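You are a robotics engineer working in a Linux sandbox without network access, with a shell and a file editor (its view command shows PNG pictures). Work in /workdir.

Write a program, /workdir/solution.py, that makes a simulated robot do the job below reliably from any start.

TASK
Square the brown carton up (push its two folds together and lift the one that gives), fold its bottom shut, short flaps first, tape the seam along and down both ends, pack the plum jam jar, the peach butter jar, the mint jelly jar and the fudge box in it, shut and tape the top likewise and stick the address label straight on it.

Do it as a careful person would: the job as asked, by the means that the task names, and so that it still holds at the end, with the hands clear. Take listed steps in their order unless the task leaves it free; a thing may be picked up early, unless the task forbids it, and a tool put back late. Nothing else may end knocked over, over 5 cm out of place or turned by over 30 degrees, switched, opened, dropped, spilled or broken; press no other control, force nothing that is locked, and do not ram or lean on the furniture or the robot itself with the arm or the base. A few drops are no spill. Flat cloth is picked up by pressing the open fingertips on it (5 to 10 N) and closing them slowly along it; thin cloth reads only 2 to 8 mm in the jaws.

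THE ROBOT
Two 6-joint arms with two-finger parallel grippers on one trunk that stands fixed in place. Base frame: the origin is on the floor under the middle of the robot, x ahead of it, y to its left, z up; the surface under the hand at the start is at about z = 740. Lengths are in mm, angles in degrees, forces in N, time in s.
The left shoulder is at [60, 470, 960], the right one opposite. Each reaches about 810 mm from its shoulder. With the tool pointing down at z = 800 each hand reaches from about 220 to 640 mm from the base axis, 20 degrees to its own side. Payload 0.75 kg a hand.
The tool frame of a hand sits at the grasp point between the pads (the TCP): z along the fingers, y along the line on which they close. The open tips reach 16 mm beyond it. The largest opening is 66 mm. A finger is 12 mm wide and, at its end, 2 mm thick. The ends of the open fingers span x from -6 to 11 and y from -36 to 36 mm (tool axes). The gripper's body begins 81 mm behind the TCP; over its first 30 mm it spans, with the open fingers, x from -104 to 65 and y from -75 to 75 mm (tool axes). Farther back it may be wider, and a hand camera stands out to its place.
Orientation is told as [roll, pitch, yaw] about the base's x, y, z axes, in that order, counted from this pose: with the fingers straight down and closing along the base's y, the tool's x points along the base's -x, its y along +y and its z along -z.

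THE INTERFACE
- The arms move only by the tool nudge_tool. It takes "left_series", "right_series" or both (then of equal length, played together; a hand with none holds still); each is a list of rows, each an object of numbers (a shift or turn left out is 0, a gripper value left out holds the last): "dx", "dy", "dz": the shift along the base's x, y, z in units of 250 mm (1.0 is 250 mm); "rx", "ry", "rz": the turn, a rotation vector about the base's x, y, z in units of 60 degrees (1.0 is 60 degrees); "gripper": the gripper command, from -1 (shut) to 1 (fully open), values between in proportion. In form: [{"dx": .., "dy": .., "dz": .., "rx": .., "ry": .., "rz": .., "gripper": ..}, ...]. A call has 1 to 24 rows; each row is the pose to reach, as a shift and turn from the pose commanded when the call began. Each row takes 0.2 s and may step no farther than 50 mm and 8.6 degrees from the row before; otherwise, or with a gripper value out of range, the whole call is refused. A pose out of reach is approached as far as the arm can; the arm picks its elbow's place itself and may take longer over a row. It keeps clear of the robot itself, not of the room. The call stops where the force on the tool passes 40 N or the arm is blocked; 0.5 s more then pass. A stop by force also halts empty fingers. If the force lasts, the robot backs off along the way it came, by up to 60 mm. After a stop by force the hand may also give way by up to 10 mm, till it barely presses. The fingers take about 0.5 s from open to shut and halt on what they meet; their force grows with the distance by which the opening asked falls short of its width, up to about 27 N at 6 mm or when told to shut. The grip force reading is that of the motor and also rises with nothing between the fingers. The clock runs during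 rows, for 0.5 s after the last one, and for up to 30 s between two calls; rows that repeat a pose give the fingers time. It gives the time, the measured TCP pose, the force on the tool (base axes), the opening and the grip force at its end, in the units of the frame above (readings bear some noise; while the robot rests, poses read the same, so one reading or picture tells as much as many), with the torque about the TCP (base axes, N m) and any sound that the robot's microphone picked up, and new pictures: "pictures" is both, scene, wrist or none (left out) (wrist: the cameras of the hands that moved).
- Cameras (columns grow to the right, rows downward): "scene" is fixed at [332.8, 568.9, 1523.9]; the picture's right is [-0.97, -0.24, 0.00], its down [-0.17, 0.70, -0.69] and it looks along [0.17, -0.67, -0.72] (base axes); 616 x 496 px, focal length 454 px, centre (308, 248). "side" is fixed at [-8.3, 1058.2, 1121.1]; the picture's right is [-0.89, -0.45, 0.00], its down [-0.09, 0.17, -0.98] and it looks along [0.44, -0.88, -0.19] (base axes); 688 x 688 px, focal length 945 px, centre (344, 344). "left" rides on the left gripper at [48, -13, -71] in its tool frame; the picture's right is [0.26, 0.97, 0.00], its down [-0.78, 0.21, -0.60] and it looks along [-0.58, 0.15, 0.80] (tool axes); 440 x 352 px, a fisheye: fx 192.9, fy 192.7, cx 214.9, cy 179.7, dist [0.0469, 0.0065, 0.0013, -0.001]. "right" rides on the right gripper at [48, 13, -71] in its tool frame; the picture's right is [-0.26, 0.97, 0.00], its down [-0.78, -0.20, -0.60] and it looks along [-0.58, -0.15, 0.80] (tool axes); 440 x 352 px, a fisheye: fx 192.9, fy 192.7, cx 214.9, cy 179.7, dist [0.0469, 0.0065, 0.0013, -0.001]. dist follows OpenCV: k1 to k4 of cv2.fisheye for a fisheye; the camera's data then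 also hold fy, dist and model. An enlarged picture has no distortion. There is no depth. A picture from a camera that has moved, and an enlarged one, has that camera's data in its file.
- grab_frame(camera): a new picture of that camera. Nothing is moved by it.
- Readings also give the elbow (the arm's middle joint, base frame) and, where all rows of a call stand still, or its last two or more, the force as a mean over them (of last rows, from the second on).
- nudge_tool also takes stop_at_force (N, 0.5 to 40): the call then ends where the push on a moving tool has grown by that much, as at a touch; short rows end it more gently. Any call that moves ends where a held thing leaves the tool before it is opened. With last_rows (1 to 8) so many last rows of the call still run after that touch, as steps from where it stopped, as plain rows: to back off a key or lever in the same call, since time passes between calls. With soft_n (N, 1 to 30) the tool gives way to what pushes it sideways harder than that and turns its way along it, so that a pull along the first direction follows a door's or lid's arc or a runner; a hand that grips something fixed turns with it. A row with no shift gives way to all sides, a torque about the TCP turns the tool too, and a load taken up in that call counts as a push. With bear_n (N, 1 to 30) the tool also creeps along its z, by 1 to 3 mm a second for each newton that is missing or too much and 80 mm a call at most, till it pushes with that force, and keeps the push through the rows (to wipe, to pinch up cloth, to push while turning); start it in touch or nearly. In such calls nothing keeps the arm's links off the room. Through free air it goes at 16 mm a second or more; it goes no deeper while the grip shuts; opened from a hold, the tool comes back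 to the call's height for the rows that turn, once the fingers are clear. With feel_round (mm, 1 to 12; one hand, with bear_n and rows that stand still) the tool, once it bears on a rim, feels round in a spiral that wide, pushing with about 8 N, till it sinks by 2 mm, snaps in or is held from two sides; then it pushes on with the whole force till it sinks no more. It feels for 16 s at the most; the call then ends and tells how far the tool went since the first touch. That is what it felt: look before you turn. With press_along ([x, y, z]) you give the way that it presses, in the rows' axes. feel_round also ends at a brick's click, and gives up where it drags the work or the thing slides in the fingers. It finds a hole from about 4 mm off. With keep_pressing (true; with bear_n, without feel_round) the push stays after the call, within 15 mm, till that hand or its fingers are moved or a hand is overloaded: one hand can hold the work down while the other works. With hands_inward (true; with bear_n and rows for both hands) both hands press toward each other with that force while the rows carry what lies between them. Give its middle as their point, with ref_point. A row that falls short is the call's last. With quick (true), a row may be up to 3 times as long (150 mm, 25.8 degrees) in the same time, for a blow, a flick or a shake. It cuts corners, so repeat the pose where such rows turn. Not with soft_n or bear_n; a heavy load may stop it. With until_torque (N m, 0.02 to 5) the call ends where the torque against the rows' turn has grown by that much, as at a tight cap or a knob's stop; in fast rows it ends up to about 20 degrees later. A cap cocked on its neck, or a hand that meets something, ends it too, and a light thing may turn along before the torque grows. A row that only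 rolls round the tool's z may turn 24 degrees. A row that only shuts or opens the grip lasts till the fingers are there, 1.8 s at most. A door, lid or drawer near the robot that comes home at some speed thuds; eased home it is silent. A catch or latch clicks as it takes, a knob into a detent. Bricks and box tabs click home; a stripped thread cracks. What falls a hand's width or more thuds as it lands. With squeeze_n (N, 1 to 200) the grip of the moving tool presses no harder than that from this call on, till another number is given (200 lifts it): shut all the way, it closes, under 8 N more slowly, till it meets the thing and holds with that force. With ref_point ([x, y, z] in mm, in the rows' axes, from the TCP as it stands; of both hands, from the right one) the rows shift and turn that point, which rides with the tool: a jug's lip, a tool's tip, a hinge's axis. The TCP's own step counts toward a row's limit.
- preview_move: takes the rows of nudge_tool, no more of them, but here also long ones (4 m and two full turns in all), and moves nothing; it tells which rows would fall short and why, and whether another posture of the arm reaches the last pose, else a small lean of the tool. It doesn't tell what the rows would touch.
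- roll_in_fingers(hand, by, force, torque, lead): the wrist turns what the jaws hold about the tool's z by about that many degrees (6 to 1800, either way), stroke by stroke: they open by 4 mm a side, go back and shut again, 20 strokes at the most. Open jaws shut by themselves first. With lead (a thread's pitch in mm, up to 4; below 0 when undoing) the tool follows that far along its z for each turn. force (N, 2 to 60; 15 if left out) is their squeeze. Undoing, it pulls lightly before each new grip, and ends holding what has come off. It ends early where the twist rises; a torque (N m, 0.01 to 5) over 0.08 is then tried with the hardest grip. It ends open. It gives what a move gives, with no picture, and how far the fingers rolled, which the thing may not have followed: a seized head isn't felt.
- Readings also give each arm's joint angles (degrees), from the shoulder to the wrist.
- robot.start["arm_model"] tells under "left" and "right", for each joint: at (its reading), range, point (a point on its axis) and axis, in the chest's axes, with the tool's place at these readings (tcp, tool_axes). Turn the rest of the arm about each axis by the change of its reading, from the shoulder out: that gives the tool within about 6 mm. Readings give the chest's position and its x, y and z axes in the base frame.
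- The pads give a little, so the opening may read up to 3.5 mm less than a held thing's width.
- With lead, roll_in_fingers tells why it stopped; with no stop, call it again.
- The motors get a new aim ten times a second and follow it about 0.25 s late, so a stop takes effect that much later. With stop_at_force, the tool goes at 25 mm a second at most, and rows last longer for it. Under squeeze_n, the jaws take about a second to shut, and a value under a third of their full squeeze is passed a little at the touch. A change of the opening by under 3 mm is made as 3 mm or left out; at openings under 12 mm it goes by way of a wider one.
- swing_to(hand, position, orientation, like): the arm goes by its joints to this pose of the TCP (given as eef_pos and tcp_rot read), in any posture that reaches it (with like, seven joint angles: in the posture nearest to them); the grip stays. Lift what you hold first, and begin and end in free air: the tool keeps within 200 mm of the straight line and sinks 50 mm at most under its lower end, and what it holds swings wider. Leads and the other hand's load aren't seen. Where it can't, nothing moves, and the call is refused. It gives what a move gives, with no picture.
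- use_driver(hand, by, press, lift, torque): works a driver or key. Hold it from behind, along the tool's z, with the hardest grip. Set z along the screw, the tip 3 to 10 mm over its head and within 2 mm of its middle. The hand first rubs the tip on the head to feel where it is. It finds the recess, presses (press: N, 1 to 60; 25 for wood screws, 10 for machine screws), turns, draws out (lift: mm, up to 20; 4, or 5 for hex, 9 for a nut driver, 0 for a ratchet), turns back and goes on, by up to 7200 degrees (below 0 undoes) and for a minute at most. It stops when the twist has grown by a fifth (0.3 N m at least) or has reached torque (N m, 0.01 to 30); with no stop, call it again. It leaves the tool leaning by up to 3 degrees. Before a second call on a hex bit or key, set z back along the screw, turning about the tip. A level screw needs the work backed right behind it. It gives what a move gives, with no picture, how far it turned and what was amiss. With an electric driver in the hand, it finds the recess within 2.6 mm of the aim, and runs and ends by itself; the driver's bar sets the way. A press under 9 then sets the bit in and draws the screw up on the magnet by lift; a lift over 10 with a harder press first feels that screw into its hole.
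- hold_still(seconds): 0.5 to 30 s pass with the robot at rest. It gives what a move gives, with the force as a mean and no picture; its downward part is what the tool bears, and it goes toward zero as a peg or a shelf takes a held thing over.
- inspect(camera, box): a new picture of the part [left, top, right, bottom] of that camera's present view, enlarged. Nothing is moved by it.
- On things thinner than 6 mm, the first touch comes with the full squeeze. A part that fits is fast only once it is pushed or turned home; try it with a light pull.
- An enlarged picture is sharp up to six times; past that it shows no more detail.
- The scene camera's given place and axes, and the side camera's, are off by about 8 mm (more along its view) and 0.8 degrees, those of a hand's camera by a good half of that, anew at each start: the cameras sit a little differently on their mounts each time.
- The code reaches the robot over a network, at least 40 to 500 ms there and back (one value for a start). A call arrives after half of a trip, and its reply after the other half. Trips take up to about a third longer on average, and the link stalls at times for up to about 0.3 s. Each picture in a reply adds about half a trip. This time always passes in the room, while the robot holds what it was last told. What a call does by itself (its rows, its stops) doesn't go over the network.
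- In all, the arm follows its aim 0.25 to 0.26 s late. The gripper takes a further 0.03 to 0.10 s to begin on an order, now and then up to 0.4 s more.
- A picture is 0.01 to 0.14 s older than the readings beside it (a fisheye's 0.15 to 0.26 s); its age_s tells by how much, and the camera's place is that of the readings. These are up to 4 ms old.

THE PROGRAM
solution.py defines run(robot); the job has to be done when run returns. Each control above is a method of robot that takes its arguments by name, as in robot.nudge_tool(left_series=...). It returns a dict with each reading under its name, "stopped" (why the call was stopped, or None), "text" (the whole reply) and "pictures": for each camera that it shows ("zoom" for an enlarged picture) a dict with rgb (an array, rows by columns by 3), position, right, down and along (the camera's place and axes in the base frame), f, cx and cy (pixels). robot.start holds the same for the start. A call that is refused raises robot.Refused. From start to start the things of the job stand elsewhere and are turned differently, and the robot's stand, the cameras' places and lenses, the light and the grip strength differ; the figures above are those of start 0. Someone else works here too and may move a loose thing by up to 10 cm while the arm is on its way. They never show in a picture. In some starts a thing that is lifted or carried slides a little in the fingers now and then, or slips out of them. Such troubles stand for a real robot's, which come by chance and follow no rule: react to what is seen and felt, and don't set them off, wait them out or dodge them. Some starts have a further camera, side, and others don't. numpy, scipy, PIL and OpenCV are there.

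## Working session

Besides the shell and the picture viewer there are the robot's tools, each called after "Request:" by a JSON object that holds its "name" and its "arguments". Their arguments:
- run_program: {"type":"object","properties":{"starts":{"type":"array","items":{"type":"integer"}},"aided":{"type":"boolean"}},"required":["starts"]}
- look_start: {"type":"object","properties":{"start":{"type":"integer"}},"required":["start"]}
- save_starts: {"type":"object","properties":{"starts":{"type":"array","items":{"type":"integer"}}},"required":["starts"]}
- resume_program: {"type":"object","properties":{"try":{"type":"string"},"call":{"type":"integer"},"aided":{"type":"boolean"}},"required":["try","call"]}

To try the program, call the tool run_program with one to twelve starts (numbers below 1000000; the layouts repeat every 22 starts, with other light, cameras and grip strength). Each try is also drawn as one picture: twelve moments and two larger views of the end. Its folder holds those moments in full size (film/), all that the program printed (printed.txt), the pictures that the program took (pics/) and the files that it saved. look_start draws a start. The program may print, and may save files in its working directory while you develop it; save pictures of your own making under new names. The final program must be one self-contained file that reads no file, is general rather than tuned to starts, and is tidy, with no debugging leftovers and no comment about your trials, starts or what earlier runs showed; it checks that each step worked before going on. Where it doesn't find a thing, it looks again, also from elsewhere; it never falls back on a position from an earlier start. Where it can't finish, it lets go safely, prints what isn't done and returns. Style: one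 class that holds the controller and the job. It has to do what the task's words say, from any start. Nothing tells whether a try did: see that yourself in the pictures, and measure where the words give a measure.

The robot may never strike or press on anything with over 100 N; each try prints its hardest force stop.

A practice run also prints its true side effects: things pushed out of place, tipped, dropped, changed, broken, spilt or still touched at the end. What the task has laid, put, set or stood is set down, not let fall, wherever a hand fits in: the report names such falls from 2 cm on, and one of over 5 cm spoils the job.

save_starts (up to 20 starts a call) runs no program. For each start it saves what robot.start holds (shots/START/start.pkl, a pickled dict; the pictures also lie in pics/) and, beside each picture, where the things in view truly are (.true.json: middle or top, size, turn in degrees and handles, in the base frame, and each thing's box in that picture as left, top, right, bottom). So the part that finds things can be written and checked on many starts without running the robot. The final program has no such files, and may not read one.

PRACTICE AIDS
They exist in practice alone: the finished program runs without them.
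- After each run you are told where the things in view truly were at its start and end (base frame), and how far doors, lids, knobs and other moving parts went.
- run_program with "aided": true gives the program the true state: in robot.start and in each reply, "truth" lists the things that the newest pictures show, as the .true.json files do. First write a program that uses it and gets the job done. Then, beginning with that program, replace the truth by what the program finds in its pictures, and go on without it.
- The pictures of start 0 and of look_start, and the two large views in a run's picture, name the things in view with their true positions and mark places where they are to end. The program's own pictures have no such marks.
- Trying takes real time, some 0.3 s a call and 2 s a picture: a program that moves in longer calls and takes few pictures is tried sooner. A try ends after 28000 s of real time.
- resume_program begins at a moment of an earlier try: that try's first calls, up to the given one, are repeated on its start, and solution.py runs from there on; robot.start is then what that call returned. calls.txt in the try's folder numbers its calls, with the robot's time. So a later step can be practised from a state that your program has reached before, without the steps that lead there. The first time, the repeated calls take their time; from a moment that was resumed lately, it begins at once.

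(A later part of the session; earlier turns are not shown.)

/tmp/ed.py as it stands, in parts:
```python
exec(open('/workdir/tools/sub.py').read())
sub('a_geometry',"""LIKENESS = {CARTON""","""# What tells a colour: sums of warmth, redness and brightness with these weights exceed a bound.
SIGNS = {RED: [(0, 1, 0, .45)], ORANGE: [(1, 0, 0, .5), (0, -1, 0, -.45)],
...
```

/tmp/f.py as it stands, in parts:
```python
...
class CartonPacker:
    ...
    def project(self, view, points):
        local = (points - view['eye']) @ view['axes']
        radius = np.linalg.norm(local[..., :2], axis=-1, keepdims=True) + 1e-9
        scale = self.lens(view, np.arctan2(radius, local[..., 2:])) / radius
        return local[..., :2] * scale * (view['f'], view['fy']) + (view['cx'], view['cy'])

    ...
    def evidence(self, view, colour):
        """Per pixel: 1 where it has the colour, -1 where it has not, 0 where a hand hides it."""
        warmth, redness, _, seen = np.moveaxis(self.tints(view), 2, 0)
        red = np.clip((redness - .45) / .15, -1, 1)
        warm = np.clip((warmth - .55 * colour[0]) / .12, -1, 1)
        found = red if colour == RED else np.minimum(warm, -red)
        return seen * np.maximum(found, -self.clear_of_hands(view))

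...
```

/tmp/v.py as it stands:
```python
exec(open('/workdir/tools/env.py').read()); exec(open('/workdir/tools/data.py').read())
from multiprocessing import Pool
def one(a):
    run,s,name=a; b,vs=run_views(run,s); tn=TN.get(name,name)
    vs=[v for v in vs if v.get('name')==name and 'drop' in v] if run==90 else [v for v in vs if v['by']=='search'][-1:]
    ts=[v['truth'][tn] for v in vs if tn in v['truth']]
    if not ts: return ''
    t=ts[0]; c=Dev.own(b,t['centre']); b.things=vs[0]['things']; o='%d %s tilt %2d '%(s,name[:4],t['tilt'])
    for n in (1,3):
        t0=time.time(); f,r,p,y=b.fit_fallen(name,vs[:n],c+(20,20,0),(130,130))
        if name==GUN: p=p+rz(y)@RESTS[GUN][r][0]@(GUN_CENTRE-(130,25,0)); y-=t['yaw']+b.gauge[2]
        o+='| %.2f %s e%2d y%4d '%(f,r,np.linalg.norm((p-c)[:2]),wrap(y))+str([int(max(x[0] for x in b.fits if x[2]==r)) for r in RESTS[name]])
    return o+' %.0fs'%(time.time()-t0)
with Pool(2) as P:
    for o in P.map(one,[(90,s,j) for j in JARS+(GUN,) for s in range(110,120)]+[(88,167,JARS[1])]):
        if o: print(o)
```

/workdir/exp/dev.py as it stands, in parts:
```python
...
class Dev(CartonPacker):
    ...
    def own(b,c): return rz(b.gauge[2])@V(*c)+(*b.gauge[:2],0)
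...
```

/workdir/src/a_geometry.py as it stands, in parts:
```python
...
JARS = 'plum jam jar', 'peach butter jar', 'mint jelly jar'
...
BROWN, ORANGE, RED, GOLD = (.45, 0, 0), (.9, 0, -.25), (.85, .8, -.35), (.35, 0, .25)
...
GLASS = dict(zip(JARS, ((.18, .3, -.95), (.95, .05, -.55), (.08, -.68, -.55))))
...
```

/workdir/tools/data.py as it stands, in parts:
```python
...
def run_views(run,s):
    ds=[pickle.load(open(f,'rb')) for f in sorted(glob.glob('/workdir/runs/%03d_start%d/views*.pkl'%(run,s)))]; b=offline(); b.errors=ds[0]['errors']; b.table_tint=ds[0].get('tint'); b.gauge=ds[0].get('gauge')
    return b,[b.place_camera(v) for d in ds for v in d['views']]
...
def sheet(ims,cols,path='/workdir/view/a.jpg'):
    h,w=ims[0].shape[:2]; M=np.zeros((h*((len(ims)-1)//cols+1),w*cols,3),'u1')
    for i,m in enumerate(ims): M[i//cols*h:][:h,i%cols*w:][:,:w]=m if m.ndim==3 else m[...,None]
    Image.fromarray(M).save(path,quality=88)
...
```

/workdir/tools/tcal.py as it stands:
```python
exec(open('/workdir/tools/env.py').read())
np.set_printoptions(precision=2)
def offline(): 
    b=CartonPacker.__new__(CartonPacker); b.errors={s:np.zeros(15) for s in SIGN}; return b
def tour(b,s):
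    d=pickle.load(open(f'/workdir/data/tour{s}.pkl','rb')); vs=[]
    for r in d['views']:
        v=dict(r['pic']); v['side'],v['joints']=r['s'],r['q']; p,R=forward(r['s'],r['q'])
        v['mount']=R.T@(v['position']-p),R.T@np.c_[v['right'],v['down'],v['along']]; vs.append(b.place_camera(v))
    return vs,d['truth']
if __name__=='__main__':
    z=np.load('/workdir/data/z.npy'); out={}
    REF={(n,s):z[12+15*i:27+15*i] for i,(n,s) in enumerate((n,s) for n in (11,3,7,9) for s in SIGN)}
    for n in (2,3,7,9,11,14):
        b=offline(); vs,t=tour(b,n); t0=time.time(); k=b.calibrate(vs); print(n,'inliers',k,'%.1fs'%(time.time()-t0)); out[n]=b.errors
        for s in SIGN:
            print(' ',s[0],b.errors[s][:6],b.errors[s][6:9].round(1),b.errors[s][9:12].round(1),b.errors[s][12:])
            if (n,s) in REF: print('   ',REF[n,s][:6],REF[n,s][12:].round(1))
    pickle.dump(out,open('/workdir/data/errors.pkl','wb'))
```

```bash
cd /workdir && cat src/m_pack.py src/o_tape.py
```

```text
    # ------------------------------------------------------------------ packing

    def grasp(self, name, heading, flatter):
        """The pose that holds an item, and the one to come at it from.

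        A jar is come at level, so that the fingers centre it, the box from above.
        """
        box, rot = name == FUDGE, hand(heading, PACK_PITCH - flatter)
        point = (vec(*self.things[name][0][:2], TABLE + (31 if box else 51))
                 + rz(heading) @ X * 6 * box - rot[:, 2] * 8)
        return (point, rot), (point - 45 * unit(rot[:, 2] * (1, 1, box or flatter < 0)), rot)

    def grasp_cost(self, name, side, heading, flatter):
        poses = self.grasp(name, heading, flatter)
        joints = [self.postures(side, pose)[0] for pose in poses]
        if reach(side, *poses[0]) > 590 or min(map(joint_room, joints)) < 5:
            return math.inf
        outline = np.vstack([hand_outline(side, pose, 66) for pose in poses])
        room = min(self.clearance(outline, [name]), outline[:, 2].min() - TABLE + 10,
                   np.maximum(outline[:, 0] - PLATFORM[0], outline[:, 2] - PLATFORM[1]).min())
        return (4 * max(0, 15 - room) + 2 * abs(flatter) + 25 * self.askew(name, heading)
                + 2 * max(0, 22 - min(q[4] for q in joints)) + max(abs(q[3]) for q in joints) / 20
                + abs(joints[0][5]) / 20 + reach(side, poses[0][0], DOWN) / 20)

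    def askew(self, name, heading):
        return name == FUDGE and abs(wrap(self.things[name][1] - heading, 180)) > 7

    def jars_of(self, side):
        """The jars that an arm has packed, or that stand on its side for it to pack."""
        return {jar for jar in JARS if self.packed.get(jar) == side
                or self.things[jar][0][1] * SIGN[side] > 100 and jar not in self.packed}

    def choose_grasp(self, name):
        """The arm, and the heading and flatness of its hand, that suit an item best."""
        sides = [side for side in SIGN if name == FUDGE or len(self.jars_of(side) - {name}) < 2]
        ways = itertools.product(sides, wrap(self.things[name][1] + np.arange(0, 360, 15)),
                                 (0, 8, 16, 28, -28))
        way = min(ways, key=lambda way: self.grasp_cost(name, *way))
        if self.grasp_cost(name, *way) == math.inf:
            raise Unfinished(f'the {name} is out of reach')
        return way

    def holds(self, side, name):
        return abs(self.opening(side) - WIDTHS[name] + 1) < (6 if name == GUN else 4)

    def come_to(self, name, side, near, flipped=False):
        """Brings the open hand to a pose near a thing, looking on the way whether that stays put."""
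        point, rot = near()
        self.swing(side, within_reach(side, (vec(*point[:2], 925), rot)), flipped=flipped)
        self.grip(side, 66)
        if not self.still_there(name, side):
            return False
        point, rot = near()
        self.go(side, within_reach(side, (vec(*point[:2], max(point[2], 838)), rot)))
        if not self.still_there(name, side):
            return False
        self.go(side, within_reach(side, near()))
        self.settle(side)
        return True

    def turn_box(self, side, heading):
        """Turns the fudge box where it lies, till it points along a heading."""
        def pose(turned, up=0):
            centre, yaw = self.things[FUDGE]
            turn = wrap(heading - yaw, 180)
            rot = within_reach(side, (centre, hand(wrap(yaw + turn / 2, 180) + turn * (turned - .5))))[1]
            return tips_at(vec(*centre[:2], TABLE + 19 + up), rot)

        if self.come_to(FUDGE, side, lambda: pose(0, 45)):
            self.go(side, pose(0), speed=40)
            self.grip(side, 0, squeeze_n=8)
            self.go(side, pose(.3), pose(.6), pose(1))
            self.trace('turned', heading)
            self.let_go(side, 66)
            self.things[FUDGE] = self.things[FUDGE][0], heading

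    def pick(self, name):
        """Takes an item up. Gives the arm, and the heading and flatness of its hand."""
        for _ in range(6):
            side, heading, flatter = self.choose_grasp(name)
            if self.askew(name, heading):
                self.turn_box(side, heading)
            elif (self.come_to(name, side, lambda: self.grasp(name, heading, flatter)[1])
                  and not self.askew(name, heading)):
                break
            self.rise(side)
        else:
            raise Mishap(f'the {name} could not be got at')
        grasp = self.grasp(name, heading, flatter)[0]
        self.go(side, grasp, speed=60)
        self.grip(side, 0, squeeze_n=10 if name == FUDGE else 200)
        self.trace('picked', name, heading, flatter)
        expect(self.holds(side, name), f'the {name} was not gripped')
        self.payload[side], self.held, self.way_back = .1 if name == FUDGE else .2, (name, side), [grasp]
        foot = vec(*self.things[name][0][:2], TABLE)
        aside = max([0 * X] + [rz(a) @ X * 10 for a in range(0, 360, 45)],
                    key=lambda shift: min(40, self.clearance((foot + shift)[None], [name])))
        self.carry(self.shifted(side, aside + Z * 15), speed=40)
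        return side, heading, flatter

    def carry(self, *waypoints, speed=150):
        """Moves the held item on, noting the way back and checking that it is still held."""
        name, side = self.held
        for waypoint in waypoints:
            self.go(side, within_reach(side, waypoint), speed=speed)
            self.way_back.insert(0, self.goal(side))
            expect(self.holds(side, name), f'the {name} slipped')

    def carry_over(self, end, turn):
        """Lifts the held item and takes it level to a pose, turning by this angle on the way."""
        point, rot = self.goal(self.held[1])
        lifted = vec(*point[:2], end[0][2])
        self.carry((lifted, rot), ((lifted + end[0]) / 2, rz(turn / 2) @ rot), end)

    def set_down(self, point, opening):
        name, side = self.held
        self.lower(side, point[2])
        self.trace('down')
        expect(self.holds(side, name) and math.dist(self.pose(side)[0], point) < 16,
               f'the {name} did not get to its place')
        self.let_go(side, opening)
        self.held = None

    def in_lane(self, name, centre):
        """Whether an item here would be in the way of the work on the carton."""
        if centre[0] < 605 and abs(centre[1] - self.work_place()[1]) < 270:
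            return True
        return self.shape == 'flat' and block_distance(self.swept, BLOCKS[name], centre, 0) < 25

    def free_spot(self, name, side):
        """A bare place aside, handy for this arm and near the item."""
        centre = self.things[name][0]
        spots = [vec(x, y * SIGN[side], TABLE) for x in range(420, 641, 20) for y in range(200, 561, 20)]
        return min(spots, key=lambda spot: (
            1000 * (self.in_lane(name, spot) or not self.is_bare(spot))
            + 10 * max(0, 90 - self.clearance(spot[None], [name]))
            + abs(np.linalg.norm((spot - SHOULDER[side])[:2]) - 550)
            + np.linalg.norm(spot - centre) / 5))

    def set_aside(self, name, side, heading, flatter):
        """Carries the held item to a free spot and turns it for a good grasp."""
        old, spot = self.things[name], self.free_spot(name, side)

        def cost(new):
            self.things[name] = spot, new
            return (self.grasp_cost(name, side, new, flatter) + self.grasp_cost(name, side, new, 0)
                    + abs(new - heading) / 15)

        new = min(range(-90, 91, 15), key=cost)
        point, rot = self.grasp(name, new, flatter)[0]
        self.things[name] = old
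        self.trace('! aside', name, spot)
        self.carry_over((point + Z * 95, rot), new - heading)
        self.carry((point + Z * 15, rot))
        self.set_down(point - Z, 66)
        self.things[name] = spot, new
        self.rise(side)

    def clear_lane(self):
        self.widen_gap()
        self.plan_squaring()
        for name in ITEMS:
            if self.in_lane(name, self.things[name][0]):
                self.set_aside(name, *self.pick(name))
        return True

    def put_in(self, name, side, heading):
        """Takes the held item in at the far side, where the hand fits, and over to its slot."""
        (centre, yaw), k = self.things[CARTON], SIGN[side]
        level = self.way_back[-1][0][2] + 7

        def place(x, y):
            return centre + rz(yaw) @ vec(x, -k * y, 0)

        def pose(x, y, above, turn):
            rot = hand(yaw - k * (90 - turn), PACK_PITCH)
            return within_reach(side, (vec(*(place(x, y) - rot[:, 2] * 8)[:2], level + above), rot))

        jars = list(self.packed.values()).count(side)
        if name == FUDGE:
            entry, x, y, turn = 31, 6 * (jars == 1), 27, 0
        else:
            entry, x, y, turn = 37, 120 * jars - 60, 36, 90 * jars - 45
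        self.carry_over(pose(0, entry, 200, 0), yaw - k * 90 - heading)
        self.carry(pose(0, entry, 178, 0), speed=60)
        self.settle(side, within=3)
        self.carry(pose(0, entry, 48, 0), speed=70)
        self.trace('in')
        self.carry(pose(x, y, 8, turn), speed=40)
        self.set_down(pose(x, y, -2, turn)[0], WIDTHS[name] + 8)
        self.packed[name], self.things[name] = side, (place(x, y), yaw + 90)
        self.go(side, pose(x * .8, entry, 35, turn * .8), pose(0, entry, 55, 0), speed=50)
        self.go(side, pose(0, entry, 150, 0))
        self.shift(side, vec(-40, k * 170, 20), 66)

    def pack(self, name):
        if name not in self.packed:
            self.find_carton('upright')
            side, heading, flatter = self.pick(name)
            if flatter:
                self.set_aside(name, side, heading, flatter)
            else:
                self.put_in(name, side, heading)
        return name in self.packed

    def put_item_back(self):
        """After a mishap: takes the item back the way it came, unless it has left the fingers."""
        (name, side), self.held = self.held, None
        if self.holds(side, name):
            point, rot = self.way_back.pop()
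            self.go(side, *self.way_back, (point + Z * 8, rot), speed=70)
            self.lower(side, point[2] - 1)
            self.let_go(side, 66)
        elif self.shape == 'upright' and self.over_carton(side):
            self.packed[name], self.things[name] = side, (self.tips(side), 0)

    # ------------------------------------------------------------------ taping

    def gun_lying(self, raised=0, up=0):
        """The hand on the gun's handle, with the gun lying (0) or stood up on its roller (1).

        While the table bears the roller, the gun's weight can't turn it in the fingers.
        """
        centre, yaw = self.things[GUN]
        end = ROLLER - Z * 29
        axes = rz(yaw - 25 * raised) @ ry(36 * raised**2) @ rx(90 * raised)
        rest = vec(*centre[:2], TABLE + 29 + 13 * math.hypot(*axes[:2, 2]) + up)
        point = rest + rz(yaw) @ (end - GUN_CENTRE) + axes @ (self.gun_grip[0] - end)
        return point, axes @ self.gun_grip[1]

    def grip_gun(self):
        def handle(back=50):
            rot = self.gun_lying(.11)[1]
            return self.gun_lying()[0] - rot[:, 2] * back, rot

        self.gun_grip = GUN_GRIP
        for _ in range(4):
            if self.come_to(GUN, 'right', handle, flipped=True):
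                self.go('right', handle(30) + (50,), handle(0), speed=60)
                self.grip('right', 0)
                if self.holds('right', GUN):
                    return
                self.leave_gun()
        raise Mishap('the tape gun could not be gripped')

    def leave_gun(self):
        self.let_go('right', 60)
        self.shift('right', -130 * self.goal('right')[1][:, 2])

    def shift_gun_place(self, shift):
        self.things[GUN] = self.things[GUN][0] + Y * shift, self.things[GUN][1]
        self.gun_shift += shift

    def widen_gap(self):
        """Slides the gun aside for the time being, where it leaves too little room to work in."""
        low, high = self.gap()
        centre, yaw = self.things[GUN]
        side = rectangle(154, 62, 20) @ rz(yaw).T + (*centre[:2], TABLE)
        shift = 0
        while (high - low + shift < 480
               and self.clearance(side - Y * (shift + 5), (CARTON, GUN)) > 18):
            shift += 5
        if shift > 25:
            self.grip_gun()
            self.shift('right', -Y * shift, speed=40)
            self.shift_gun_place(-shift)
            self.leave_gun()
            self.still_there(GUN, 'right')

    def take_gun(self):
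        self.grip_gun()
        self.payload['right'], self.held = .45, (GUN, 'right')
        self.go('right', *[self.gun_lying(t) for t in np.linspace(.2, 1, 9)], turn=25)
        self.go('right', self.gun_lying(1, 30), self.gun_lying(1, self.things[CARTON][0][2] - 660))
        expect(self.holds('right', GUN), 'the tape gun slipped')

    def put_gun_back(self):
        if self.shape == 'upright':
            self.shift_gun_place(-self.gun_shift)
        self.go('right', self.gun_lying(1, self.things[CARTON][0][2] - 660))
        self.measure_gun()
        self.go('right', self.gun_lying(1, 30))
        self.settle('right', within=3)
        self.go('right', self.gun_lying(1), speed=40)
        self.go('right', *[self.gun_lying(t) for t in np.linspace(.9, .11, 9)], turn=25)
        self.held = None
        self.leave_gun()

    def roller_at(self, x, z, pitch, twist=0):
        """The hand that puts the roller here over the seam; a twist of the wrist presses it on."""
        centre, yaw = self.things[CARTON]
        axes = rz(yaw) @ ry(pitch) @ rx(90)
        point = centre + rz(yaw) @ vec(x, 0, z) + axes @ (self.gun_grip[0] - ROLLER)
        return point, rz(yaw) @ ry(pitch + twist) @ rx(90) @ self.gun_grip[1]

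    def roll(self, *places, speed=30):
        self.go('right', *[self.roller_at(*place) for place in places], speed=speed, turn=15)
        self.tape_report(places[-1])

    def roller_push(self):
        """The level force at the roller, along the seam, that would explain the wrist's torque."""
        point, rot = self.pose('right')
        lever = rot @ self.gun_grip[1].T @ (ROLLER - self.gun_grip[0])
        return self.torque('right') @ rz(self.things[CARTON][1])[:, 1] / lever[2] * 1000

    def roll_on_wall(self, k, heights, pitch):
        """Rolls along the far (1) or near (-1) end wall, pressing hard enough for the tape to take."""
        free, twist, push = self.roller_push(), 20, 5.7 if k > 0 else 8
        self.roll((k * 116, heights[0], pitch), speed=50)
        for z in heights:
            self.roll((k * 110, z, pitch, k * twist))
            while k * (self.roller_push() - free) < push and twist < 32:
                twist += 4
                self.roll((k * 110, z, pitch, k * twist))
        return k * twist

    def press_on_top(self, x, z, pitch):
        """Rolls to a place on the seam; gives the height to aim at for the right pressure."""
        self.roll((x, z, pitch), speed=40)
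        return np.clip(z + self.give('right') - 22, -22, 0)

    def laid(self):
        """The stretches of tape that were heard to come off the roll since it last parted."""
        return ' '.join(self.sounds).split('snap')[-1].count('rip')

    def start_strip(self):
        """Lays the tape up the far end and round onto the top. Gives the height to go on at."""
        self.roll((160, 100, 50), (155, 80, 68), (150, 55, 84), speed=100)
        self.measure_gun()
        self.roll((145, -45, 84), speed=80)
        self.settle('right', within=3)
        self.sounds = []
        self.roll_on_wall(1, (-45, -32, -20, -6), 84)
        far = self.laid()
        self.roll((116, -6, 84))
        self.measure_gun()
        self.roll((116, 26, 86))
        self.settle('right', within=6)
        if far >= 2:
            self.roll((92, 24, 88))
            z = self.press_on_top(84, 4, 88)
            z = self.press_on_top(76, z, 88)
            z = self.press_on_top(55, z, 88)
            if self.laid() > far:
                return z
            self.roll((55, 55, 86))
        self.roll((150, 55, 84), (160, 100, 50), speed=80)
        raise Mishap('the tape would not take')

    def tape_seam(self):
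        """One strip up the far end, along the seam and down the near end. True if it ran unbroken."""
        z = self.start_strip()
        self.trace('! begun', self.laid())
        self.go('left', self.shifted('left', Z * 55), self.at(-20, 50, 40, HOLDING),
                self.at(-20, 50, -26, HOLDING), speed=60)
        self.trace('hold')
        self.sounds = []
        z = self.press_on_top(-20, z, 86)
        z = self.press_on_top(-75, z, 84)
        self.roll((-100, z, 82), (-128, z + 5, 78))
        top = self.laid()
        self.roll((-132, -14, 40))
        self.measure_gun()
        self.roll((-132, -14, 40))
        self.settle('right', within=3)
        twist = self.roll_on_wall(-1, (-14, -32, -52), 40)
        whole = ' '.join(self.sounds).split('snap')[0].count('rip')
        for pitch in (47, 54, 60, 66):
            self.roll((-110, -52, pitch, twist))
            if self.sounds[-1:] == ['snap']:
                break
        self.roll((-125, -52, 48), (-150, -50, 48), (-150, 50, 48), speed=60)
        self.go('left', self.shifted('left', Z * 70), self.shifted('left', vec(30, 100, 100)))
        self.roll((0, 120, 45), speed=100)
        self.trace('! taped', top, whole)
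        return top >= 3 and whole >= top + 2

    def seal(self, shape, shut):
        """Shuts the upper end of the carton and tapes it."""
        centre, yaw = self.find_carton(shape)
        taped = self.locate(TAPES[shape], self.views, centre, (6, 12), [yaw])[0] > .55
        self.trace('! tape', round(self.locate(TAPES[shape], self.views, centre, (6, 12), [yaw])[0], 2))
        if taped and self.taped == shape:
            return True
        if taped:
            self.bends = np.full(4, 90)
        shut()
        self.take_gun()
        self.taped = shape if self.tape_seam() else None
        self.put_gun_back()
        return False
```

```bash
cd /workdir && cat src/n_shut.py && cat exp/dev.py exp/drop.py && cat tools/data.py tools/env.py && cat mk
```

```text
    # ------------------------------------------------------------------ folding

    def hold_short_flaps(self):
        """Folds both short flaps in; the right hand's open fingers end up one on each."""
        def near(angle, out=0):
            x, z = on_flap(HALF_LENGTH, angle, 45, out)
            return self.at(-x, 18, z - 4, hand(-15, 45), 0)

        def far(angle, out=0):
            x, z = on_flap(HALF_LENGTH, angle, min(52 + angle / 3, 66), out)
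            return self.at(x - 33, -14, z - 4, hand(90, 55 + min(angle, 90) / 5, 180), 66)

        for side, (point, rot, opening) in (('left', near(0, 25)), ('right', far(0, 25))):
            self.swing(side, within_reach(side, (point + Z * 70, rot)))
            self.go(side, (point, rot, opening))
        self.settle('left', 'right')
        self.move(left=[near(a) for a in (0, 15, 30, 45, 60, 75, 90, 98)],
                  right=[far(a) for a in (0, 10, 20, 30, 40, 50, 60, 70)], speed=50)
        self.trace('near')
        self.go('right', far(85), far(100), speed=40)
        self.trace('far')
        self.go('left', near(80), near(70, 30), self.at(-170, 60, 120, hand(-15, 45)), speed=80)
        self.trace('both')

    def left_flap(self, angle, out=0):
        y, z = on_flap(HALF_WIDTH, angle, 56, out)
        return self.at(-20, y, z + 3, HOLDING, 0)

    def right_flap(self, angle, out=0):
        y, z = on_flap(HALF_WIDTH, angle, 54, out)
        return self.at(-62, -y, z + 3, hand(108, 50, 180), 0)

    def fold_long_flaps(self, *sides):
        """Pushes the long flaps on these sides down, till the hands rest on the top."""
        flaps = {side: self.left_flap if side == 'left' else self.right_flap for side in sides}
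        for side, flap in flaps.items():
            point, rot, _ = flap(0, 25)
            self.swing(side, within_reach(side, (point + Z * 70, rot)))
            self.go(side, flap(0, 25))
        self.settle(*sides)
        self.move(**{side: [flap(a) for a in (0, 15, 30, 45, 60, 75, 90, 112 if side == 'left' else 105)]
                     for side, flap in flaps.items()}, speed=50)
        self.trace('folded', *sides)
        expect(all(4 < self.give(side) < 32 for side in sides), 'a long flap would not fold')

    def hold_seam(self):
        """The left hand goes from its flap across the seam and holds both; the right lets go."""
        self.go('left', self.left_flap(75), self.at(-20, 0, 22, HOLDING), self.at(-20, -17, 12, HOLDING),
                self.at(-20, -17, -26, HOLDING), speed=50)
        self.go('right', self.right_flap(80, 20), self.at(-62, -120, 100, hand(108, 50, 180), 50))
        self.trace('hold')
        self.find_carton(self.shape, sides=['right'])
        expect(14 < self.give('left') < 39 and self.bends[1] > 45, 'the long flaps were not held down')

    def shut_top(self):
        """Ends with the left hand across the seam, holding both long flaps."""
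        if self.bends[0] < 25:
            self.hold_short_flaps()
            self.fold_long_flaps('left')
            self.shift('right', Z * 100)
        else:
            self.fold_long_flaps('left')
        self.fold_long_flaps('right')
        self.hold_seam()

    def pinch(self, angle, back=0, *opening):
        """The left hand on the near end of the left long flap, which is bent by this angle."""
        x, y, z = Y * HALF_WIDTH + rx(angle) @ vec(-70 - back, 0, 48)
        return self.at(x, y, z, rx(angle) @ hand(0, 8), *opening)

    def turn_carton(self, heading):
        """Takes the carton by its left long flap to the work place. Gives the flap's angle."""
        (start, yaw), bend = self.things[CARTON], self.bends[0] * (self.bends[0] > 12)
        place, path = self.work_place() + Z * start[2], []
        for t in np.linspace(1, 0, 7):
            self.things[CARTON] = start + (place - start) * t, yaw + (heading - yaw) * t
            path.insert(0, self.pinch(bend))
        point, rot = self.pinch(bend, 70)
        self.swing('left', (point + Z * 40, rot), *path)
        self.go('left', self.pinch(bend, 50, 44 - bend / 4))
        self.settle('left')
        self.go('left', self.pinch(bend), speed=60)
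        self.grip('left', 0)
        self.trace('pinched')
        expect(.8 < self.opening('left') < 8, 'the long flap was not gripped')
        self.go('left', *path, speed=60, turn=20)
        self.things[CARTON] = place, heading
        self.trace('turned')
        return bend

    def leave_flap(self, angle):
        self.go('left', self.pinch(angle, 0, 30), self.pinch(angle), self.pinch(angle, 60), speed=50)
        self.shift('left', vec(0, 40, 60), 0)

    def shut_bottom(self):
        """Turns the carton by one long flap, folds the other, then that one, and holds both."""
        centre, yaw = self.things[CARTON]
        placed = max(math.dist(centre[:2], self.work_place()[:2]) / 3, abs(yaw - SEAM)) < 11 + 2 * self.tries
        if self.bends[0] > 62 or placed and min(self.bends[:2]) > 25:
            self.fold_long_flaps(*SIGN)
            return self.hold_seam()
        if self.tries and max(self.bends[:2]) < 25:
            if yaw > -75:
                self.leave_flap(self.turn_carton(-90))
                self.find_carton('inverted')
            self.crease()
            self.find_carton('inverted')
        bend = self.turn_carton(SEAM)
        self.find_carton('inverted', sides=['right'])
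        self.fold_long_flaps('right')
        self.go('left', *[self.pinch(a) for a in (0, 20, 40, 60, 72) if a >= bend], self.pinch(45), speed=50)
        self.trace('rolled')
        self.leave_flap(45)
        self.swing('left', self.at(-20, 90, 110, HOLDING))
        self.go('left', self.left_flap(40, 15), self.left_flap(45), self.left_flap(60), speed=50)
        return self.hold_seam()

    def on_wall(self, k, place, angle, second, lift=0, y=69):
        """Open fingertips on a long wall of the carton, tipped by `angle` from bottom up.

        They hold only while they stand nearly square to the wall, so they ride with it.
        """
        centre, yaw = place
        c, s = cos_sin(angle)
        axes = rz(yaw) @ ry(-angle)
        middle = vec(*centre[:2], TABLE + 86 * abs(c) + 103 * s + lift)
        return tips_at(middle + axes @ vec(52, k * y, 0 if second else 63),
                       axes @ ry(180 * second) @ hand(-k * 90, 11), 66)

    def flip_place(self):
        """Where the hands have room to set the carton down the right way up."""
        def cost(place):
            hands = [hand_outline(side, self.on_wall(k, place, 180, 1, 0, 80), 66)
                     for side, k in SIGN.items()]
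            return (3 * max(0, 12 - self.clearance(np.vstack(hands), [CARTON]))
                    + np.linalg.norm(place[0] - self.work_place()))

        return min(((self.work_place() + (x, y, 0), SEAM + 3) for x in (0, -10, -20)
                    for y in range(-25, 26, 5)), key=cost)

    def tip_over(self, before, after):
        """Squeezes the carton between both hands and gives it a quarter turn."""
        start, place, second = self.find_carton(before, after), self.flip_place(), before == 'lying'
        if self.shape == after:
            return True

        def wall(k, t, lift=0, y=69):
            between = [a + (b - a) * t for a, b in zip(start, place)]
            return self.on_wall(k, between, 90 * (second + t), second, lift, y)

        for side, k in SIGN.items():
            self.swing(side, wall(k, 0, 60, 110), wall(k, 0), wall(k, .5), wall(k, 1))
        self.both(lambda k: [wall(k, 0, 0, 92)])
        self.settle(*SIGN)
        self.both(lambda k: [wall(k, 0, 3)], speed=30)
        self.trace('squeezed')
        expect(140 < self.span() < 175, 'the carton was not held between the hands')
        grip = np.mean([self.pose(side)[0][2] - wall(k, 0)[0][2] for side, k in SIGN.items()])
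        self.both(lambda k: [wall(k, t, 22) for t in np.linspace(0, 1, 7)], speed=70, turn=25)
        self.trace('turned', round(grip, 1))
        self.move(**{side: [self.shifted(side, Z * (wall(k, 1, grip - 2)[0][2] - self.pose(side)[0][2]))]
                     for side, k in SIGN.items()}, speed=30)
        self.trace('set down')
        self.both(lambda k: [wall(k, 1, 0, 88), wall(k, 1, 60, 100), wall(k, 1, 110, 150)], speed=80)
        self.shape, self.things[CARTON] = after, place
        return False

import pickle, base64, json, time, zlib, traceback
np.set_printoptions(precision=1, suppress=True, linewidth=170)
V=vec; K=tuple(SIGN.items()); TN={GUN:'red tape gun'}
class Tap:
    def __init__(s,r,b): s.r,s.b=r,b
    def __getattr__(s,n):
        f=getattr(s.r,n)
        if n in('start','Refused'): return f
        def g(**k):
            o=f(**k)
            if o.get('pictures'): s.b.note(o)
            return o
        return g
def log(*a):
    with open('log.txt','a') as f: print(' '.join(' '.join(map(str,a)).split()),file=f)
class Dev(CartonPacker):
    SPY=()
    SKIP=('robot','reply','truth','fresh','views','saved')
    def __init__(self, robot):
        if 'left_eef_pos' not in robot.start: robot.start.update(robot.hold_still(seconds=.5))
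        self.truth={}; self.fresh={}; self.saved=[]; self.step=''
        super().__init__(Tap(robot,self)); self.note(robot.start)
        if ST: self.__dict__.update(pickle.loads(zlib.decompress(base64.b64decode(ST)))); self.seen_at=None
    def state(self, tag):
        d={k:v for k,v in self.__dict__.items() if k not in self.SKIP}
        with open('state.txt','a') as f: f.write(json.dumps([tag,self.reply['time'],base64.b64encode(zlib.compress(pickle.dumps(d))).decode()])+'\n')
    def note(self, r):
        t=r.get('truth') or []
        if isinstance(t,dict): t=t['things']
        self.fresh={x['name']:x for x in t}; self.truth.update(self.fresh)
    def look(self,side):
        v=super().look(side); self.saved.append(dict(v,truth=dict(self.fresh),step=self.step,time=self.reply['time'],things=dict(self.things),by=traceback.extract_stack()[-2].name)); return v
    def plan_rows(self, paths, speed, turn):
        for s in paths:
            m=max(reach(s,*w[:2]) for w in paths[s])
            if m>604: log('  ! far',s,round(m))
        rows=super().plan_rows(paths,speed,turn)
        for s in paths:
            q=min((r[s][0] for r in rows),key=joint_room)
            if joint_room(q)<1: log('  ! limit',s,q)
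            if min(abs(r[s][0][4]) for r in rows)<8: log('  ! singular',s)
        return rows
    def extra(self):
        x=[l[:110] for l in self.reply['text'].split('\n') if l and not l.startswith(('left_','right_','time','chest')) and 'joints allow' not in l and 'stops so far' not in l and not (l.startswith('heard') and self.payload['right']>.4 and 'thud' not in l)]
        if x: log('  !',[f.name+':%d'%f.lineno for f in traceback.extract_stack() if f.name not in('go','move','both','shift','grip','extra','swing','swing_joints','run_steps','call','carry','lower','rise','let_go','roll')][-1],x)
    def call(self,*a,**k):
        super().call(*a,**k); self.extra()
    def trace(self, *tag):
        if self.SPY and self.step in self.SPY and not str(tag[0]).startswith(('!','room','floor','dragged')):
            self.zoom('scene',V(*self.things[CARTON][0][:2],830),260); t=self.fresh
            if CARTON in t: c,a=carton_truth(t,self.shape,self.things[CARTON][1]); tag+=('C',c[:2].round(),a,'t%g'%t[CARTON]['tilt'])
            if self.step=='open': tag+=tuple('w%.0f'%(180-x['now'] if 'back' in n else x['now']) for n,x in t.items() if n.endswith('wall'))[:1]
        if str(tag[0]).startswith('! '): return log(*tag)
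        log(*tag,*['| %s e%s F%s o%.0f'%(s[0],np.round(self.pose(s)[0]-self.goal(s)[0]).astype(int),np.round(self.force(s)).astype(int),self.opening(s)) for s in SIGN])
    def snap(self, cam): return self.robot.grab_frame(camera=cam)
    def zoom(self, cam, p, half):
        c=self.cams.get(cam)
        if not c: return
        d=np.asarray(p,float)-c['position']; z=d@c['along']
        u=c['cx']+c['f']*(d@c['right'])/z; v=c['cy']+c['f']*(d@c['down'])/z; h=c['f']*half/z; H,W=2*c['cy'],2*c['cx']; hw=h*W/H
        return self.robot.inspect(camera=cam,box=[int(max(0,u-hw)),int(max(0,v-h)),int(min(W,u+hw)),int(min(H,v+h))])
    def angles(self,t): return ' '.join('%s=%g'%(''.join(w[0] for w in n.split()[2:]),x['now']) for n,x in sorted(t.items()) if 'now' in x)
    def tape_report(b,l):
        W=rz(b.things[CARTON][1]); log(np.round(l).astype(int),'p%.1f'%b.roller_push(),'e',np.round(W.T@(b.pose('right')[0]-b.goal('right')[0])).astype(int),'F%.0f'%b.force('right')[2],''.join(s[0] for s in b.sounds))
    gauge=V(0,0,0)
    def own(b,c): return rz(b.gauge[2])@V(*c)+(*b.gauge[:2],0)
    def find_all(b,views):
        ok=super().find_all(views); t=b.truth; ns=[n for n in ITEMS+(LABEL,) if n in t]
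        if len(ns)>2:
            b.gauge=least_squares(lambda x:np.ravel([(rz(x[2])@V(*t[n]['centre'])-b.things[n][0])[:2]+x[:2] for n in ns]),V(0,0,0),loss='cauchy',f_scale=2).x
            log('gauge',b.gauge,*[n[:4]+str(np.round(b.things[n][0]-b.own(t[TN.get(n,n)]['centre']))[:2].astype(int)) for n in ITEMS+(LABEL,GUN) if TN.get(n,n) in t])
        return ok
    def calibrate(b,views):
        n=super().calibrate(views); log('inliers',n,b.errors['left'][:6],b.errors['right'][:6]); return n
    def still_there(b,n,side):
        ok=super().still_there(n,side); t=b.fresh.get(TN.get(n,n)); b.saved[-1]['name']=n
        if t: log('   err',(b.things[n][0]-b.own(t['centre']))[:2],'' if n in JARS else '%.0f'%wrap(b.things[n][1]-t['yaw']-b.gauge[2],180))
        return ok
    def find_carton(b,*shapes,**k):
        n=len(b.saved); t={}
        try: return super().find_carton(*shapes,**k)
        finally:
            for v in b.saved[n:]: t.update(v['truth']); v['shape']=b.shape; v['shapes']=shapes; v['all']=t; v['fit']=b.things[CARTON],b.bends
            if CARTON in t:
                sh,x=truth_of(b,b.saved[-1]); c=V(*x[:2],RIMS[sh]); a=x[2]
                log('   err',(rz(-a)@(b.things[CARTON][0]-c))[:2],'%.1f'%(b.things[CARTON][1]-a),'true',x[3:].round(),*[m[:4]+str(np.round(rz(-a)@(b.own(t[m]['centre'])-c)).astype(int))+str(t[m]['tilt'] or '') for m in ITEMS+(LABEL,) if m in t and np.linalg.norm(V(*t[m]['centre'])-c)<130])
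    TAGS='survey lane open stand short bottom tip1 tip2 plum peach mint fudge top label'.split()
    def run_steps(self,first=None,last=None):
        if not ST: self.cams={c:{k:v for k,v in p.items() if k!='rgb'} for c,p in self.robot.start['pictures'].items() if c in('scene','side')}
        st=list(zip(self.TAGS,self.steps())); names=self.TAGS
        try:
            for n,f in st[names.index(first or names[0]):names.index(last or names[-1])+1]:
                self.step=n; log('==',n,round(self.reply['time'])); self.achieve(*f[1:]); self.state(n)
            print('through',n,round(self.reply['time'])); log('== THROUGH',round(self.reply['time']))
        except Exception as e:
            print('FAILED in',self.step,repr(e)[:120]); log('FAILED',repr(e)[:150],[f.name+':%d'%f.lineno for f in traceback.extract_tb(e.__traceback__)][1:7]); self.snap('scene'); self.snap('left'); self.snap('right')
        finally:
            for i in range(0,len(self.saved),60): pickle.dump(dict(views=self.saved[i:i+60],errors=self.errors,tint=self.table_tint,gauge=self.gauge),open('views%s.pkl'%(i//60 or ''),'wb'))
    FAR=False
    def seal(b,shape,shut):
        ok=super().seal(shape,shut)
        if ok and b.FAR: b.far_look()
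        return ok
    def far_look(b):
        c,yaw=b.things[CARTON]; rot=hand(yaw+135,50); eye=c+rz(yaw)@V(101,0,-30)-hand(yaw+135,41)[:,2]*290
        with contextlib.suppress(Mishap):
            b.swing('right',within_reach('right',(eye-rot@V(48,0,-71),rot))); b.look('right')
    def recover(self):
        self.snap('scene'); super().recover()
def truth_of(b,v):
    t=v['all']; sh=v['shape']; (c0,a0),_=v['fit']
    if CARTON not in t: return None
    c,a=carton_truth(t,sh,a0); c=Dev.own(b,c); a+=b.gauge[2]
    w=[x['now'] if 'back' not in n else 180-x['now'] for n,x in t.items() if n.endswith('wall')]
    if sh=='tube': return sh,V(*c[:2],a,90-w[0] if w else np.nan)
    if sh in('flat','lying'): return sh,V(*c[:2],a)
    f=rz(-a)@(Dev.own(b,t[CARTON]['centre'])-c); skew=0
    if w:
        skew=(90-w[0])*(-1 if sh=='upright' else 1); c=c-rz(a)@X*f[1]*math.sin(math.radians(skew))
    bends=np.full(4,np.nan)
    for n,x in t.items():
        if n.endswith('bottom flap' if sh=='inverted' else 'top flap'):
            p=rz(-a)@(Dev.own(b,x['centre'])-c)
            bends[(0 if p[1]>0 else 1) if 'front' in n or 'back' in n else (2 if p[0]<0 else 3)]=x['now']
    return sh,np.r_[c[:2],a,skew,bends]
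def carton_truth(t,shape,near):
    f=t[CARTON]; c=V(*f['centre']); a=f['yaw']+90
    if shape=='flat': return V(*c[:2],TABLE)+rz(a)@V(0,-72,0),wrap(a)
    if shape=='tube': return V(*c[:2],TABLE),wrap(a)
    if shape=='lying':
        w=[V(*x['centre']) for n,x in t.items() if n in(CARTON,CARTON+' back wall')]
        if len(w)==2: a=bearing((w[0]-w[1])[:2])+90; a=near+wrap(a-near,180); c=(w[0]+w[1])/2
        else: a=near; c=c+rz(a)@Y*74.5*np.sign((V(400,0,0)-c)@rz(a)@Y)
        c=c+rz(a)@X*36; return V(*c[:2],946),a
    up=shape=='upright'; c=c+rz(a)@X*(-74.5 if up else 74.5)
    return V(*c[:2],840 if up else 911),near+wrap(a-90-near,180)
RG=rz(180)@DOWN
def gun_truth(t,G0):
    t=t.get('red tape gun')
    if not t or 'handles' not in t: return None
    H=V(*t['handles'][0]); d=V(*t['centre'])-H
    def f(x):
        G=Rotation.from_rotvec(x).as_matrix()@G0
        return np.r_[G@V(94.3,17.2,0)-d,(math.degrees(math.acos(G[2,2]))-t['tilt'])*1.5,x*.5]
    r=least_squares(f,V(.01,.01,.01)); return H,Rotation.from_rotvec(r.x).as_matrix()@G0
def chk(tag,s,poses,kg=0,n=6):
    ps=[poses[0][:2]]+[blend(a,b,(i+1)/n) for a,b in zip(poses,poses[1:]) for i in range(n)]; o=[]
    for q in inverse(s,*ps[0]):
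        qs=[q]
        for p in ps[1:]: qs.append(min((x+360*np.round((qs[-1]-x)/360) for x in inverse(s,*p)),key=lambda x:np.abs(x-qs[-1]).sum()))
        o.append('room %d bend %d'%(min(map(joint_room,qs)),min(abs(q[4]) for q in qs)))
    print(tag,s,'reach %d load %.1f'%(max(reach(s,*p) for p in ps),max(shoulder_load(inverse(s,*p)[0],kg) for p in ps)),'| A',o[0],'| B',o[1])
import random
class Drop(Dev):
    def three(b,name,side,centre):
        for turn in (0,50,-50):
            heading = bearing(centre - SHOULDER[side]) + turn
            point = vec(*centre[:2], 1010) - rz(heading) @ X * 50
            try:
                b.swing(side, within_reach(side, (point, hand(heading, 75)))); b.grip(side,66); b.look(side); b.saved[-1]['name']=name; b.saved[-1]['drop']=centre
            except Mishap as e: log('no view',e)
        b.snap('scene'); t=b.truth.get(TN.get(name,name)); log('DROPPED',name,'from',centre,'->',b.own(t['centre']),'yaw',t['yaw'],'tilt',t['tilt'],t.get('handles'),t.get('size'))
        b.things[name]=b.own(t['centre']),t['yaw']
    def fall(b,side,shift):
        with contextlib.suppress(Mishap): b.go(side,within_reach(side,b.shifted(side,shift,66)),hold=3)
        b.payload[side]=0; b.held=None; b.robot.hold_still(seconds=2)
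    def job(b):
        b.step='survey'; b.survey(); b.state('survey'); b.step='drop'; b.plan_squaring()
        rnd=random.Random(int(b.things[CARTON][0][0]*100))
        try:
            old=b.things[CARTON]; b.things[CARTON]=b.work_place()+Z*rnd.choice((911,911,840)),SEAM
            b.take_gun(); path=[b.goal('right')]+[b.roller_at(*p) for p in ((160,100,50),(155,80,68),(150,55,84),(145,-45,84))]
            i=rnd.choice((0,0,1,2,3,3)); f=rnd.random()*.8; p=blend(path[i],path[i+1],f)
            b.go('right',*path[1:i+1],p,speed=100); log('gun at',i,round(f,2)); c=p[0]
            b.fall('right',unit(path[i+1][0]-p[0])*15); b.things[CARTON]=old; b.back_off('right'); b.three(GUN,'right',c+X*60); b.state('gun')
        except Exception as e: log('gun failed',repr(e))
        for name in ITEMS:
            try:
                side,heading,flatter=b.pick(name); h=rnd.choice((60,95,95,140,200))
                spot=b.free_spot(name,side); point,rot=b.goal(side); d=unit(V(*(spot-point)[:2],0)+(rnd.random()*20,rnd.random()*20,0))
                b.carry((V(*point[:2],785+h),rot)); c=b.goal(side)[0]; b.fall(side,d*rnd.choice((10,30,60))); log('height',h); b.rise(side); b.three(name,side,c); b.state(name[:4])
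            except Exception as e: log(name,'failed',repr(e)); b.held=None; b.recover()
def run(robot):
    b=Drop(robot); b.cams={}
    try: b.job()
    finally:
        for i in range(0,len(b.saved),60): pickle.dump(dict(views=b.saved[i:i+60],errors=b.errors,tint=b.table_tint,gauge=b.gauge),open('views%s.pkl'%(i//60 or ''),'wb'))
import sys; sys.path.insert(0,'/workdir/tools')
exec(open('/workdir/tools/tcal.py').read().split("if __name__")[0]); from summ import truth as shot_truth
from PIL import Image
def run_views(run,s):
    ds=[pickle.load(open(f,'rb')) for f in sorted(glob.glob('/workdir/runs/%03d_start%d/views*.pkl'%(run,s)))]; b=offline(); b.errors=ds[0]['errors']; b.table_tint=ds[0].get('tint'); b.gauge=ds[0].get('gauge')
    return b,[b.place_camera(v) for d in ds for v in d['views']]
def tours():
    E=pickle.load(open('/workdir/data/errors.pkl','rb'))
    for n in (2,3,14):
        b=offline(); b.errors=E[n]; vs,t=tour(b,n); yield n,b,vs,{**shot_truth(n),**t}
    for f in sorted(glob.glob('/workdir/runs/*/views.pkl')):
        r,s=f.split('/')[3].split('_start'); b,vs=run_views(int(r),int(s)); vs=[v for v in vs if v['by']=='survey'][:26]
        if vs and int(s) not in tours.seen:
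            tours.seen.add(int(s)); t=dict(shot_truth(int(s)%22)) if int(s)<22 else {}
            for v in vs: t.update(v['truth'])
            yield int(s),b,vs,t
tours.seen={2,3,14}
def sheet(ims,cols,path='/workdir/view/a.jpg'):
    h,w=ims[0].shape[:2]; M=np.zeros((h*((len(ims)-1)//cols+1),w*cols,3),'u1')
    for i,m in enumerate(ims): M[i//cols*h:][:h,i%cols*w:][:,:w]=m if m.ndim==3 else m[...,None]
    Image.fromarray(M).save(path,quality=88)
def draw(b,v,solids,col,im=None):
    im=v['rgb'].copy() if im is None else im
    for _,c in solids:
        n=len(c); prs=[(i,j) for i in range(n) for j in range(i) if (n==8 and bin(i^j).count('1')==1) or (n==4 and i^j!=3) or (n>8 and i-j==2)]
        for i,j in prs: cv2.polylines(im,[(b.project(v,np.linspace(c[i],c[j],9))*16).astype(np.int32)],False,col,1,cv2.LINE_AA,4)
    return im
def load(run,s):
    b,vs=run_views(run,s); b.table_tint={s:np.zeros(3) for s in SIGN}; b.balance_colours(vs[:26]); return b,vs
def surveys(first=79):
    for f in sorted(glob.glob('/workdir/runs/*/views.pkl')):
        r,s=map(int,f.split('/')[3].split('_start'))
        if r<first: continue
        b,al=run_views(r,s); vs=[v for v in al if v['step']=='survey' and v['by'] in('tour','survey')][:28 if r>=84 else 26]
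        t={}
        for v in vs: t.update(v['truth'])
        if len(vs)<20 or not all(j in t for j in JARS): continue
        b.table_tint={k:np.zeros(3) for k in SIGN}; b.balance_colours(vs)
        if b.gauge is None: b.gauge=vec(0,0,0)
        yield (r,s),b,vs,t,al
import glob
exec(''.join(open(f).read() for f in sorted(glob.glob('/workdir/src/[a-y]_*.py')))+'\nST=None\n'+open('/workdir/exp/dev.py').read())
#!/bin/bash
# usage: ./mk CLASS [first [last [run start tag]]]   builds a dev solution.py; prints the call number to resume from
cd /workdir; cat src/[a-y]_*.py > solution.py
python3 - "$@" >> solution.py <<'P'
import json,sys,glob
a=sys.argv[1:]+['']*6; st=None
if a[3]:
    d='/workdir/runs/%03d_start%s'%(int(a[3]),a[4])
    tag,t,st=[x for x in map(json.loads,open(d+'/state.txt')) if str(x[0])==a[5]][-1]
    n=[l.split()[0] for l in open(d+'/calls.txt') if l.split()[0].isdigit() and float(l.split()[1])<=t+.051][-1]
    print('resume',d,n,file=sys.stderr)
print('\nST=',repr(st)); print(open('/workdir/exp/dev.py').read())
print(open(a[0]).read() if a[0].endswith('.py') else 'def run(robot): %s(robot).run_steps(%r,%r)'%tuple(a[:3]))
P
python3 -c "import ast;ast.parse(open('/workdir/solution.py').read())"
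```

```bash
cd /workdir && sed -i "s/'a_geometry'/'a_geometry.py'/; s/'e_fit'/'e_fit.py'/" /tmp/ed.py && python3 /tmp/ed.py && diff -rq src old/src_run89; time python3 /tmp/v.py
```

```text
Files src/a_geometry.py and old/src_run89/a_geometry.py differ
Files src/e_fit.py and old/src_run89/e_fit.py differ
110 plum tilt  0 | 0.26 None e 2 y-151 [1172, -2798]| 0.00 None e202 y-156 [0, 0] 1s
111 plum tilt  0 | 0.00 None e246 y-129 [0, 0]| 0.00 None e384 y-116 [0, 0] 1s
112 plum tilt  0 | 0.50 None e 2 y-136 [1834, -2535]| -0.24 lying e187 y 154 [-1949, -1580] 1s
113 plum tilt  0 | 0.35 None e 1 y-173 [1418, -2733]| -0.21 lying e200 y 176 [-1821, -1108] 1s
114 plum tilt  0 | 0.55 None e 2 y 178 [2054, -2693]| 0.49 None e 1 y-171 [5462, -8910] 1s
115 plum tilt  0 | 0.45 None e 0 y-157 [1666, -2944]| -0.42 lying e164 y  12 [-1108, -951] 1s
116 plum tilt  0 | -0.69 None e92 y-155 [-1817, -1980]| -0.76 None e96 y-147 [-6000, -6694] 1s
117 plum tilt  0 | 0.40 None e 2 y-156 [1502, -2942]| 0.26 None e 2 y-159 [3063, -10132] 1s
118 plum tilt  0 | 0.69 lying e161 y -17 [911, 2718]| 0.61 lying e158 y  58 [2779, 7774] 1s
119 plum tilt 90 | 0.16 lying e 6 y-160 [0, 1482]| 0.16 lying e 6 y-160 [-4882, 3681] 1s
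110 peac tilt  0 | 0.00 lying e190 y 153 [-1136, 6]| 0.18 None e 2 y-135 [2706, -5435] 1s
112 peac tilt 90 | 0.65 lying e 3 y 170 [-1038, 4870]| 0.56 lying e 4 y 170 [-3035, 11707] 1s
113 peac tilt  0 | 0.19 None e 4 y 179 [852, -2168]| 0.12 None e 3 y-178 [1542, -8634] 1s
114 peac tilt 90 | -0.13 lying e 5 y-127 [-1457, -950]| -0.13 lying e 4 y-128 [-3306, -2978] 1s
115 peac tilt  0 | 0.27 None e 1 y-179 [1183, -2141]| 0.19 None e 0 y-178 [2369, -7654] 1s
116 peac tilt  0 | 0.39 lying e221 y 111 [-91, 212]| -0.10 None e231 y-139 [-808, -1087] 1s
117 peac tilt  0 | 0.27 None e 1 y-171 [965, -1783]| 0.05 lying e187 y -87 [148, 192] 1s
118 peac tilt 90 | 0.00 lying e 5 y-161 [-1562, 37]| 0.04 lying e 5 y-161 [-4687, 871] 1s
119 peac tilt  0 | 0.96 lying e196 y-118 [792, 2407]| 0.87 lying e208 y -14 [2259, 7668] 1s
110 mint tilt  0 | 0.61 None e 0 y-134 [2203, -2442]| 0.55 None e 0 y-135 [5838, -8500] 1s
111 mint tilt  0 | 0.62 None e 0 y-176 [2116, -2570]| 0.54 None e 0 y-160 [5285, -8198] 1s
113 mint tilt  0 | 0.44 None e 1 y-172 [1651, -2605]| 0.35 None e 0 y-134 [3824, -8835] 1s
114 mint tilt 90 | 0.82 lying e 2 y  11 [794, 3912]| 0.74 lying e 3 y  11 [889, 10851] 1s
115 mint tilt  0 | 0.48 None e 1 y-172 [1818, -2490]| 0.39 None e 1 y-150 [4305, -8222] 1s
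116 mint tilt  0 | 0.64 None e 2 y-138 [2700, -1850]| 0.50 None e 1 y-160 [6516, -6896] 1s
117 mint tilt  0 | 0.37 None e 1 y-179 [1409, -2433]| 0.32 None e 0 y-135 [3476, -7641] 1s
118 mint tilt  0 | 0.40 None e 0 y-162 [1587, -3367]| 0.37 None e 0 y-176 [3970, -10541] 1s
119 mint tilt  0 | 0.40 None e 1 y-156 [1521, -2674]| 0.31 None e 0 y 179 [3200, -8698] 1s
110 tape tilt 174 | 0.23 standing e283 y  54 [53, 9, 84]| 0.02 standing e302 y  88 [-938, -95, 44] 1s
111 tape tilt  6 | 0.97 None e67 y-174 [2346, 389, 680]| 0.83 None e67 y-178 [6354, 1347, 2053] 1s
112 tape tilt 180 | 0.41 flipped e 1 y   0 [504, 791, 9]| 0.46 flipped e 2 y   0 [1444, 3115, 925] 1s
113 tape tilt 176 | 0.33 None e64 y-150 [574, 450, 507]| 0.47 flipped e 0 y   1 [1134, 1334, 1036] 1s
114 tape tilt  0 | 0.36 flipped e13 y  12 [-52, 869, -28]| 0.20 flipped e89 y  52 [-153, 782, 300] 1s
115 tape tilt 90 | 0.37 standing e30 y -12 [79, 699, 789]| 0.59 standing e 2 y   0 [189, 1420, 3185] 1s
116 tape tilt 176 | 0.26 flipped e178 y 160 [0, 0, 0]| 0.00 None e179 y -65 [0, 0, 0] 1s
117 tape tilt 90 | 0.79 standing e 3 y   0 [377, 758, 1799]| 0.70 standing e 3 y   0 [114, 2103, 4325] 1s
118 tape tilt  0 | 0.79 None e 0 y   2 [2174, 623, 1254]| 0.14 flipped e73 y -26 [122, 938, -123] 1s
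119 tape tilt  0 | 0.76 None e 0 y   1 [2302, 420, 349]| 0.23 standing e177 y 167 [1120, 1288, 1674] 1s
167 peac tilt 90 | 0.04 lying e 2 y 102 [-787, 211]| 0.04 lying e 2 y 102 [-787, 211] 0s
real	0m26.952s
user	0m44.617s
sys	0m1.034s
```

```bash
cd /workdir && cat > /tmp/w.py <<'E'
exec(open('/workdir/tools/env.py').read()); exec(open('/workdir/tools/data.py').read())
ims=[]
for s,name in ((119,JARS[0]),(118,JARS[0]),(114,JARS[1]),(118,JARS[1]),(114,JARS[2]),(116,JARS[0])):
    b,vs=run_views(90,s); vs=[v for v in vs if v.get('name')==name and 'drop' in v]; v=vs[0]
    t=[v['truth'][name] for v in vs if name in v['truth']][0]; c=Dev.own(b,t['centre'])
    u,w=b.project(v,c[None,None])[0,0].astype(int)
    def crop(im): 
        im=cv2.copyMakeBorder(im,60,60,60,60,cv2.BORDER_CONSTANT); return cv2.resize(im[w:w+120,u:u+120],(300,300),interpolation=cv2.INTER_CUBIC)
    e=np.dstack([(b.evidence(v,GLASS[name])+1)*127,(b.evidence(v,GOLD)+1)*127,0*v['rgb'][...,0]]).astype('u1')
    ims+=[crop(v['rgb']),crop(e)]
sheet(ims,4)
E
python3 /tmp/w.py
```

```text
(no output)
```

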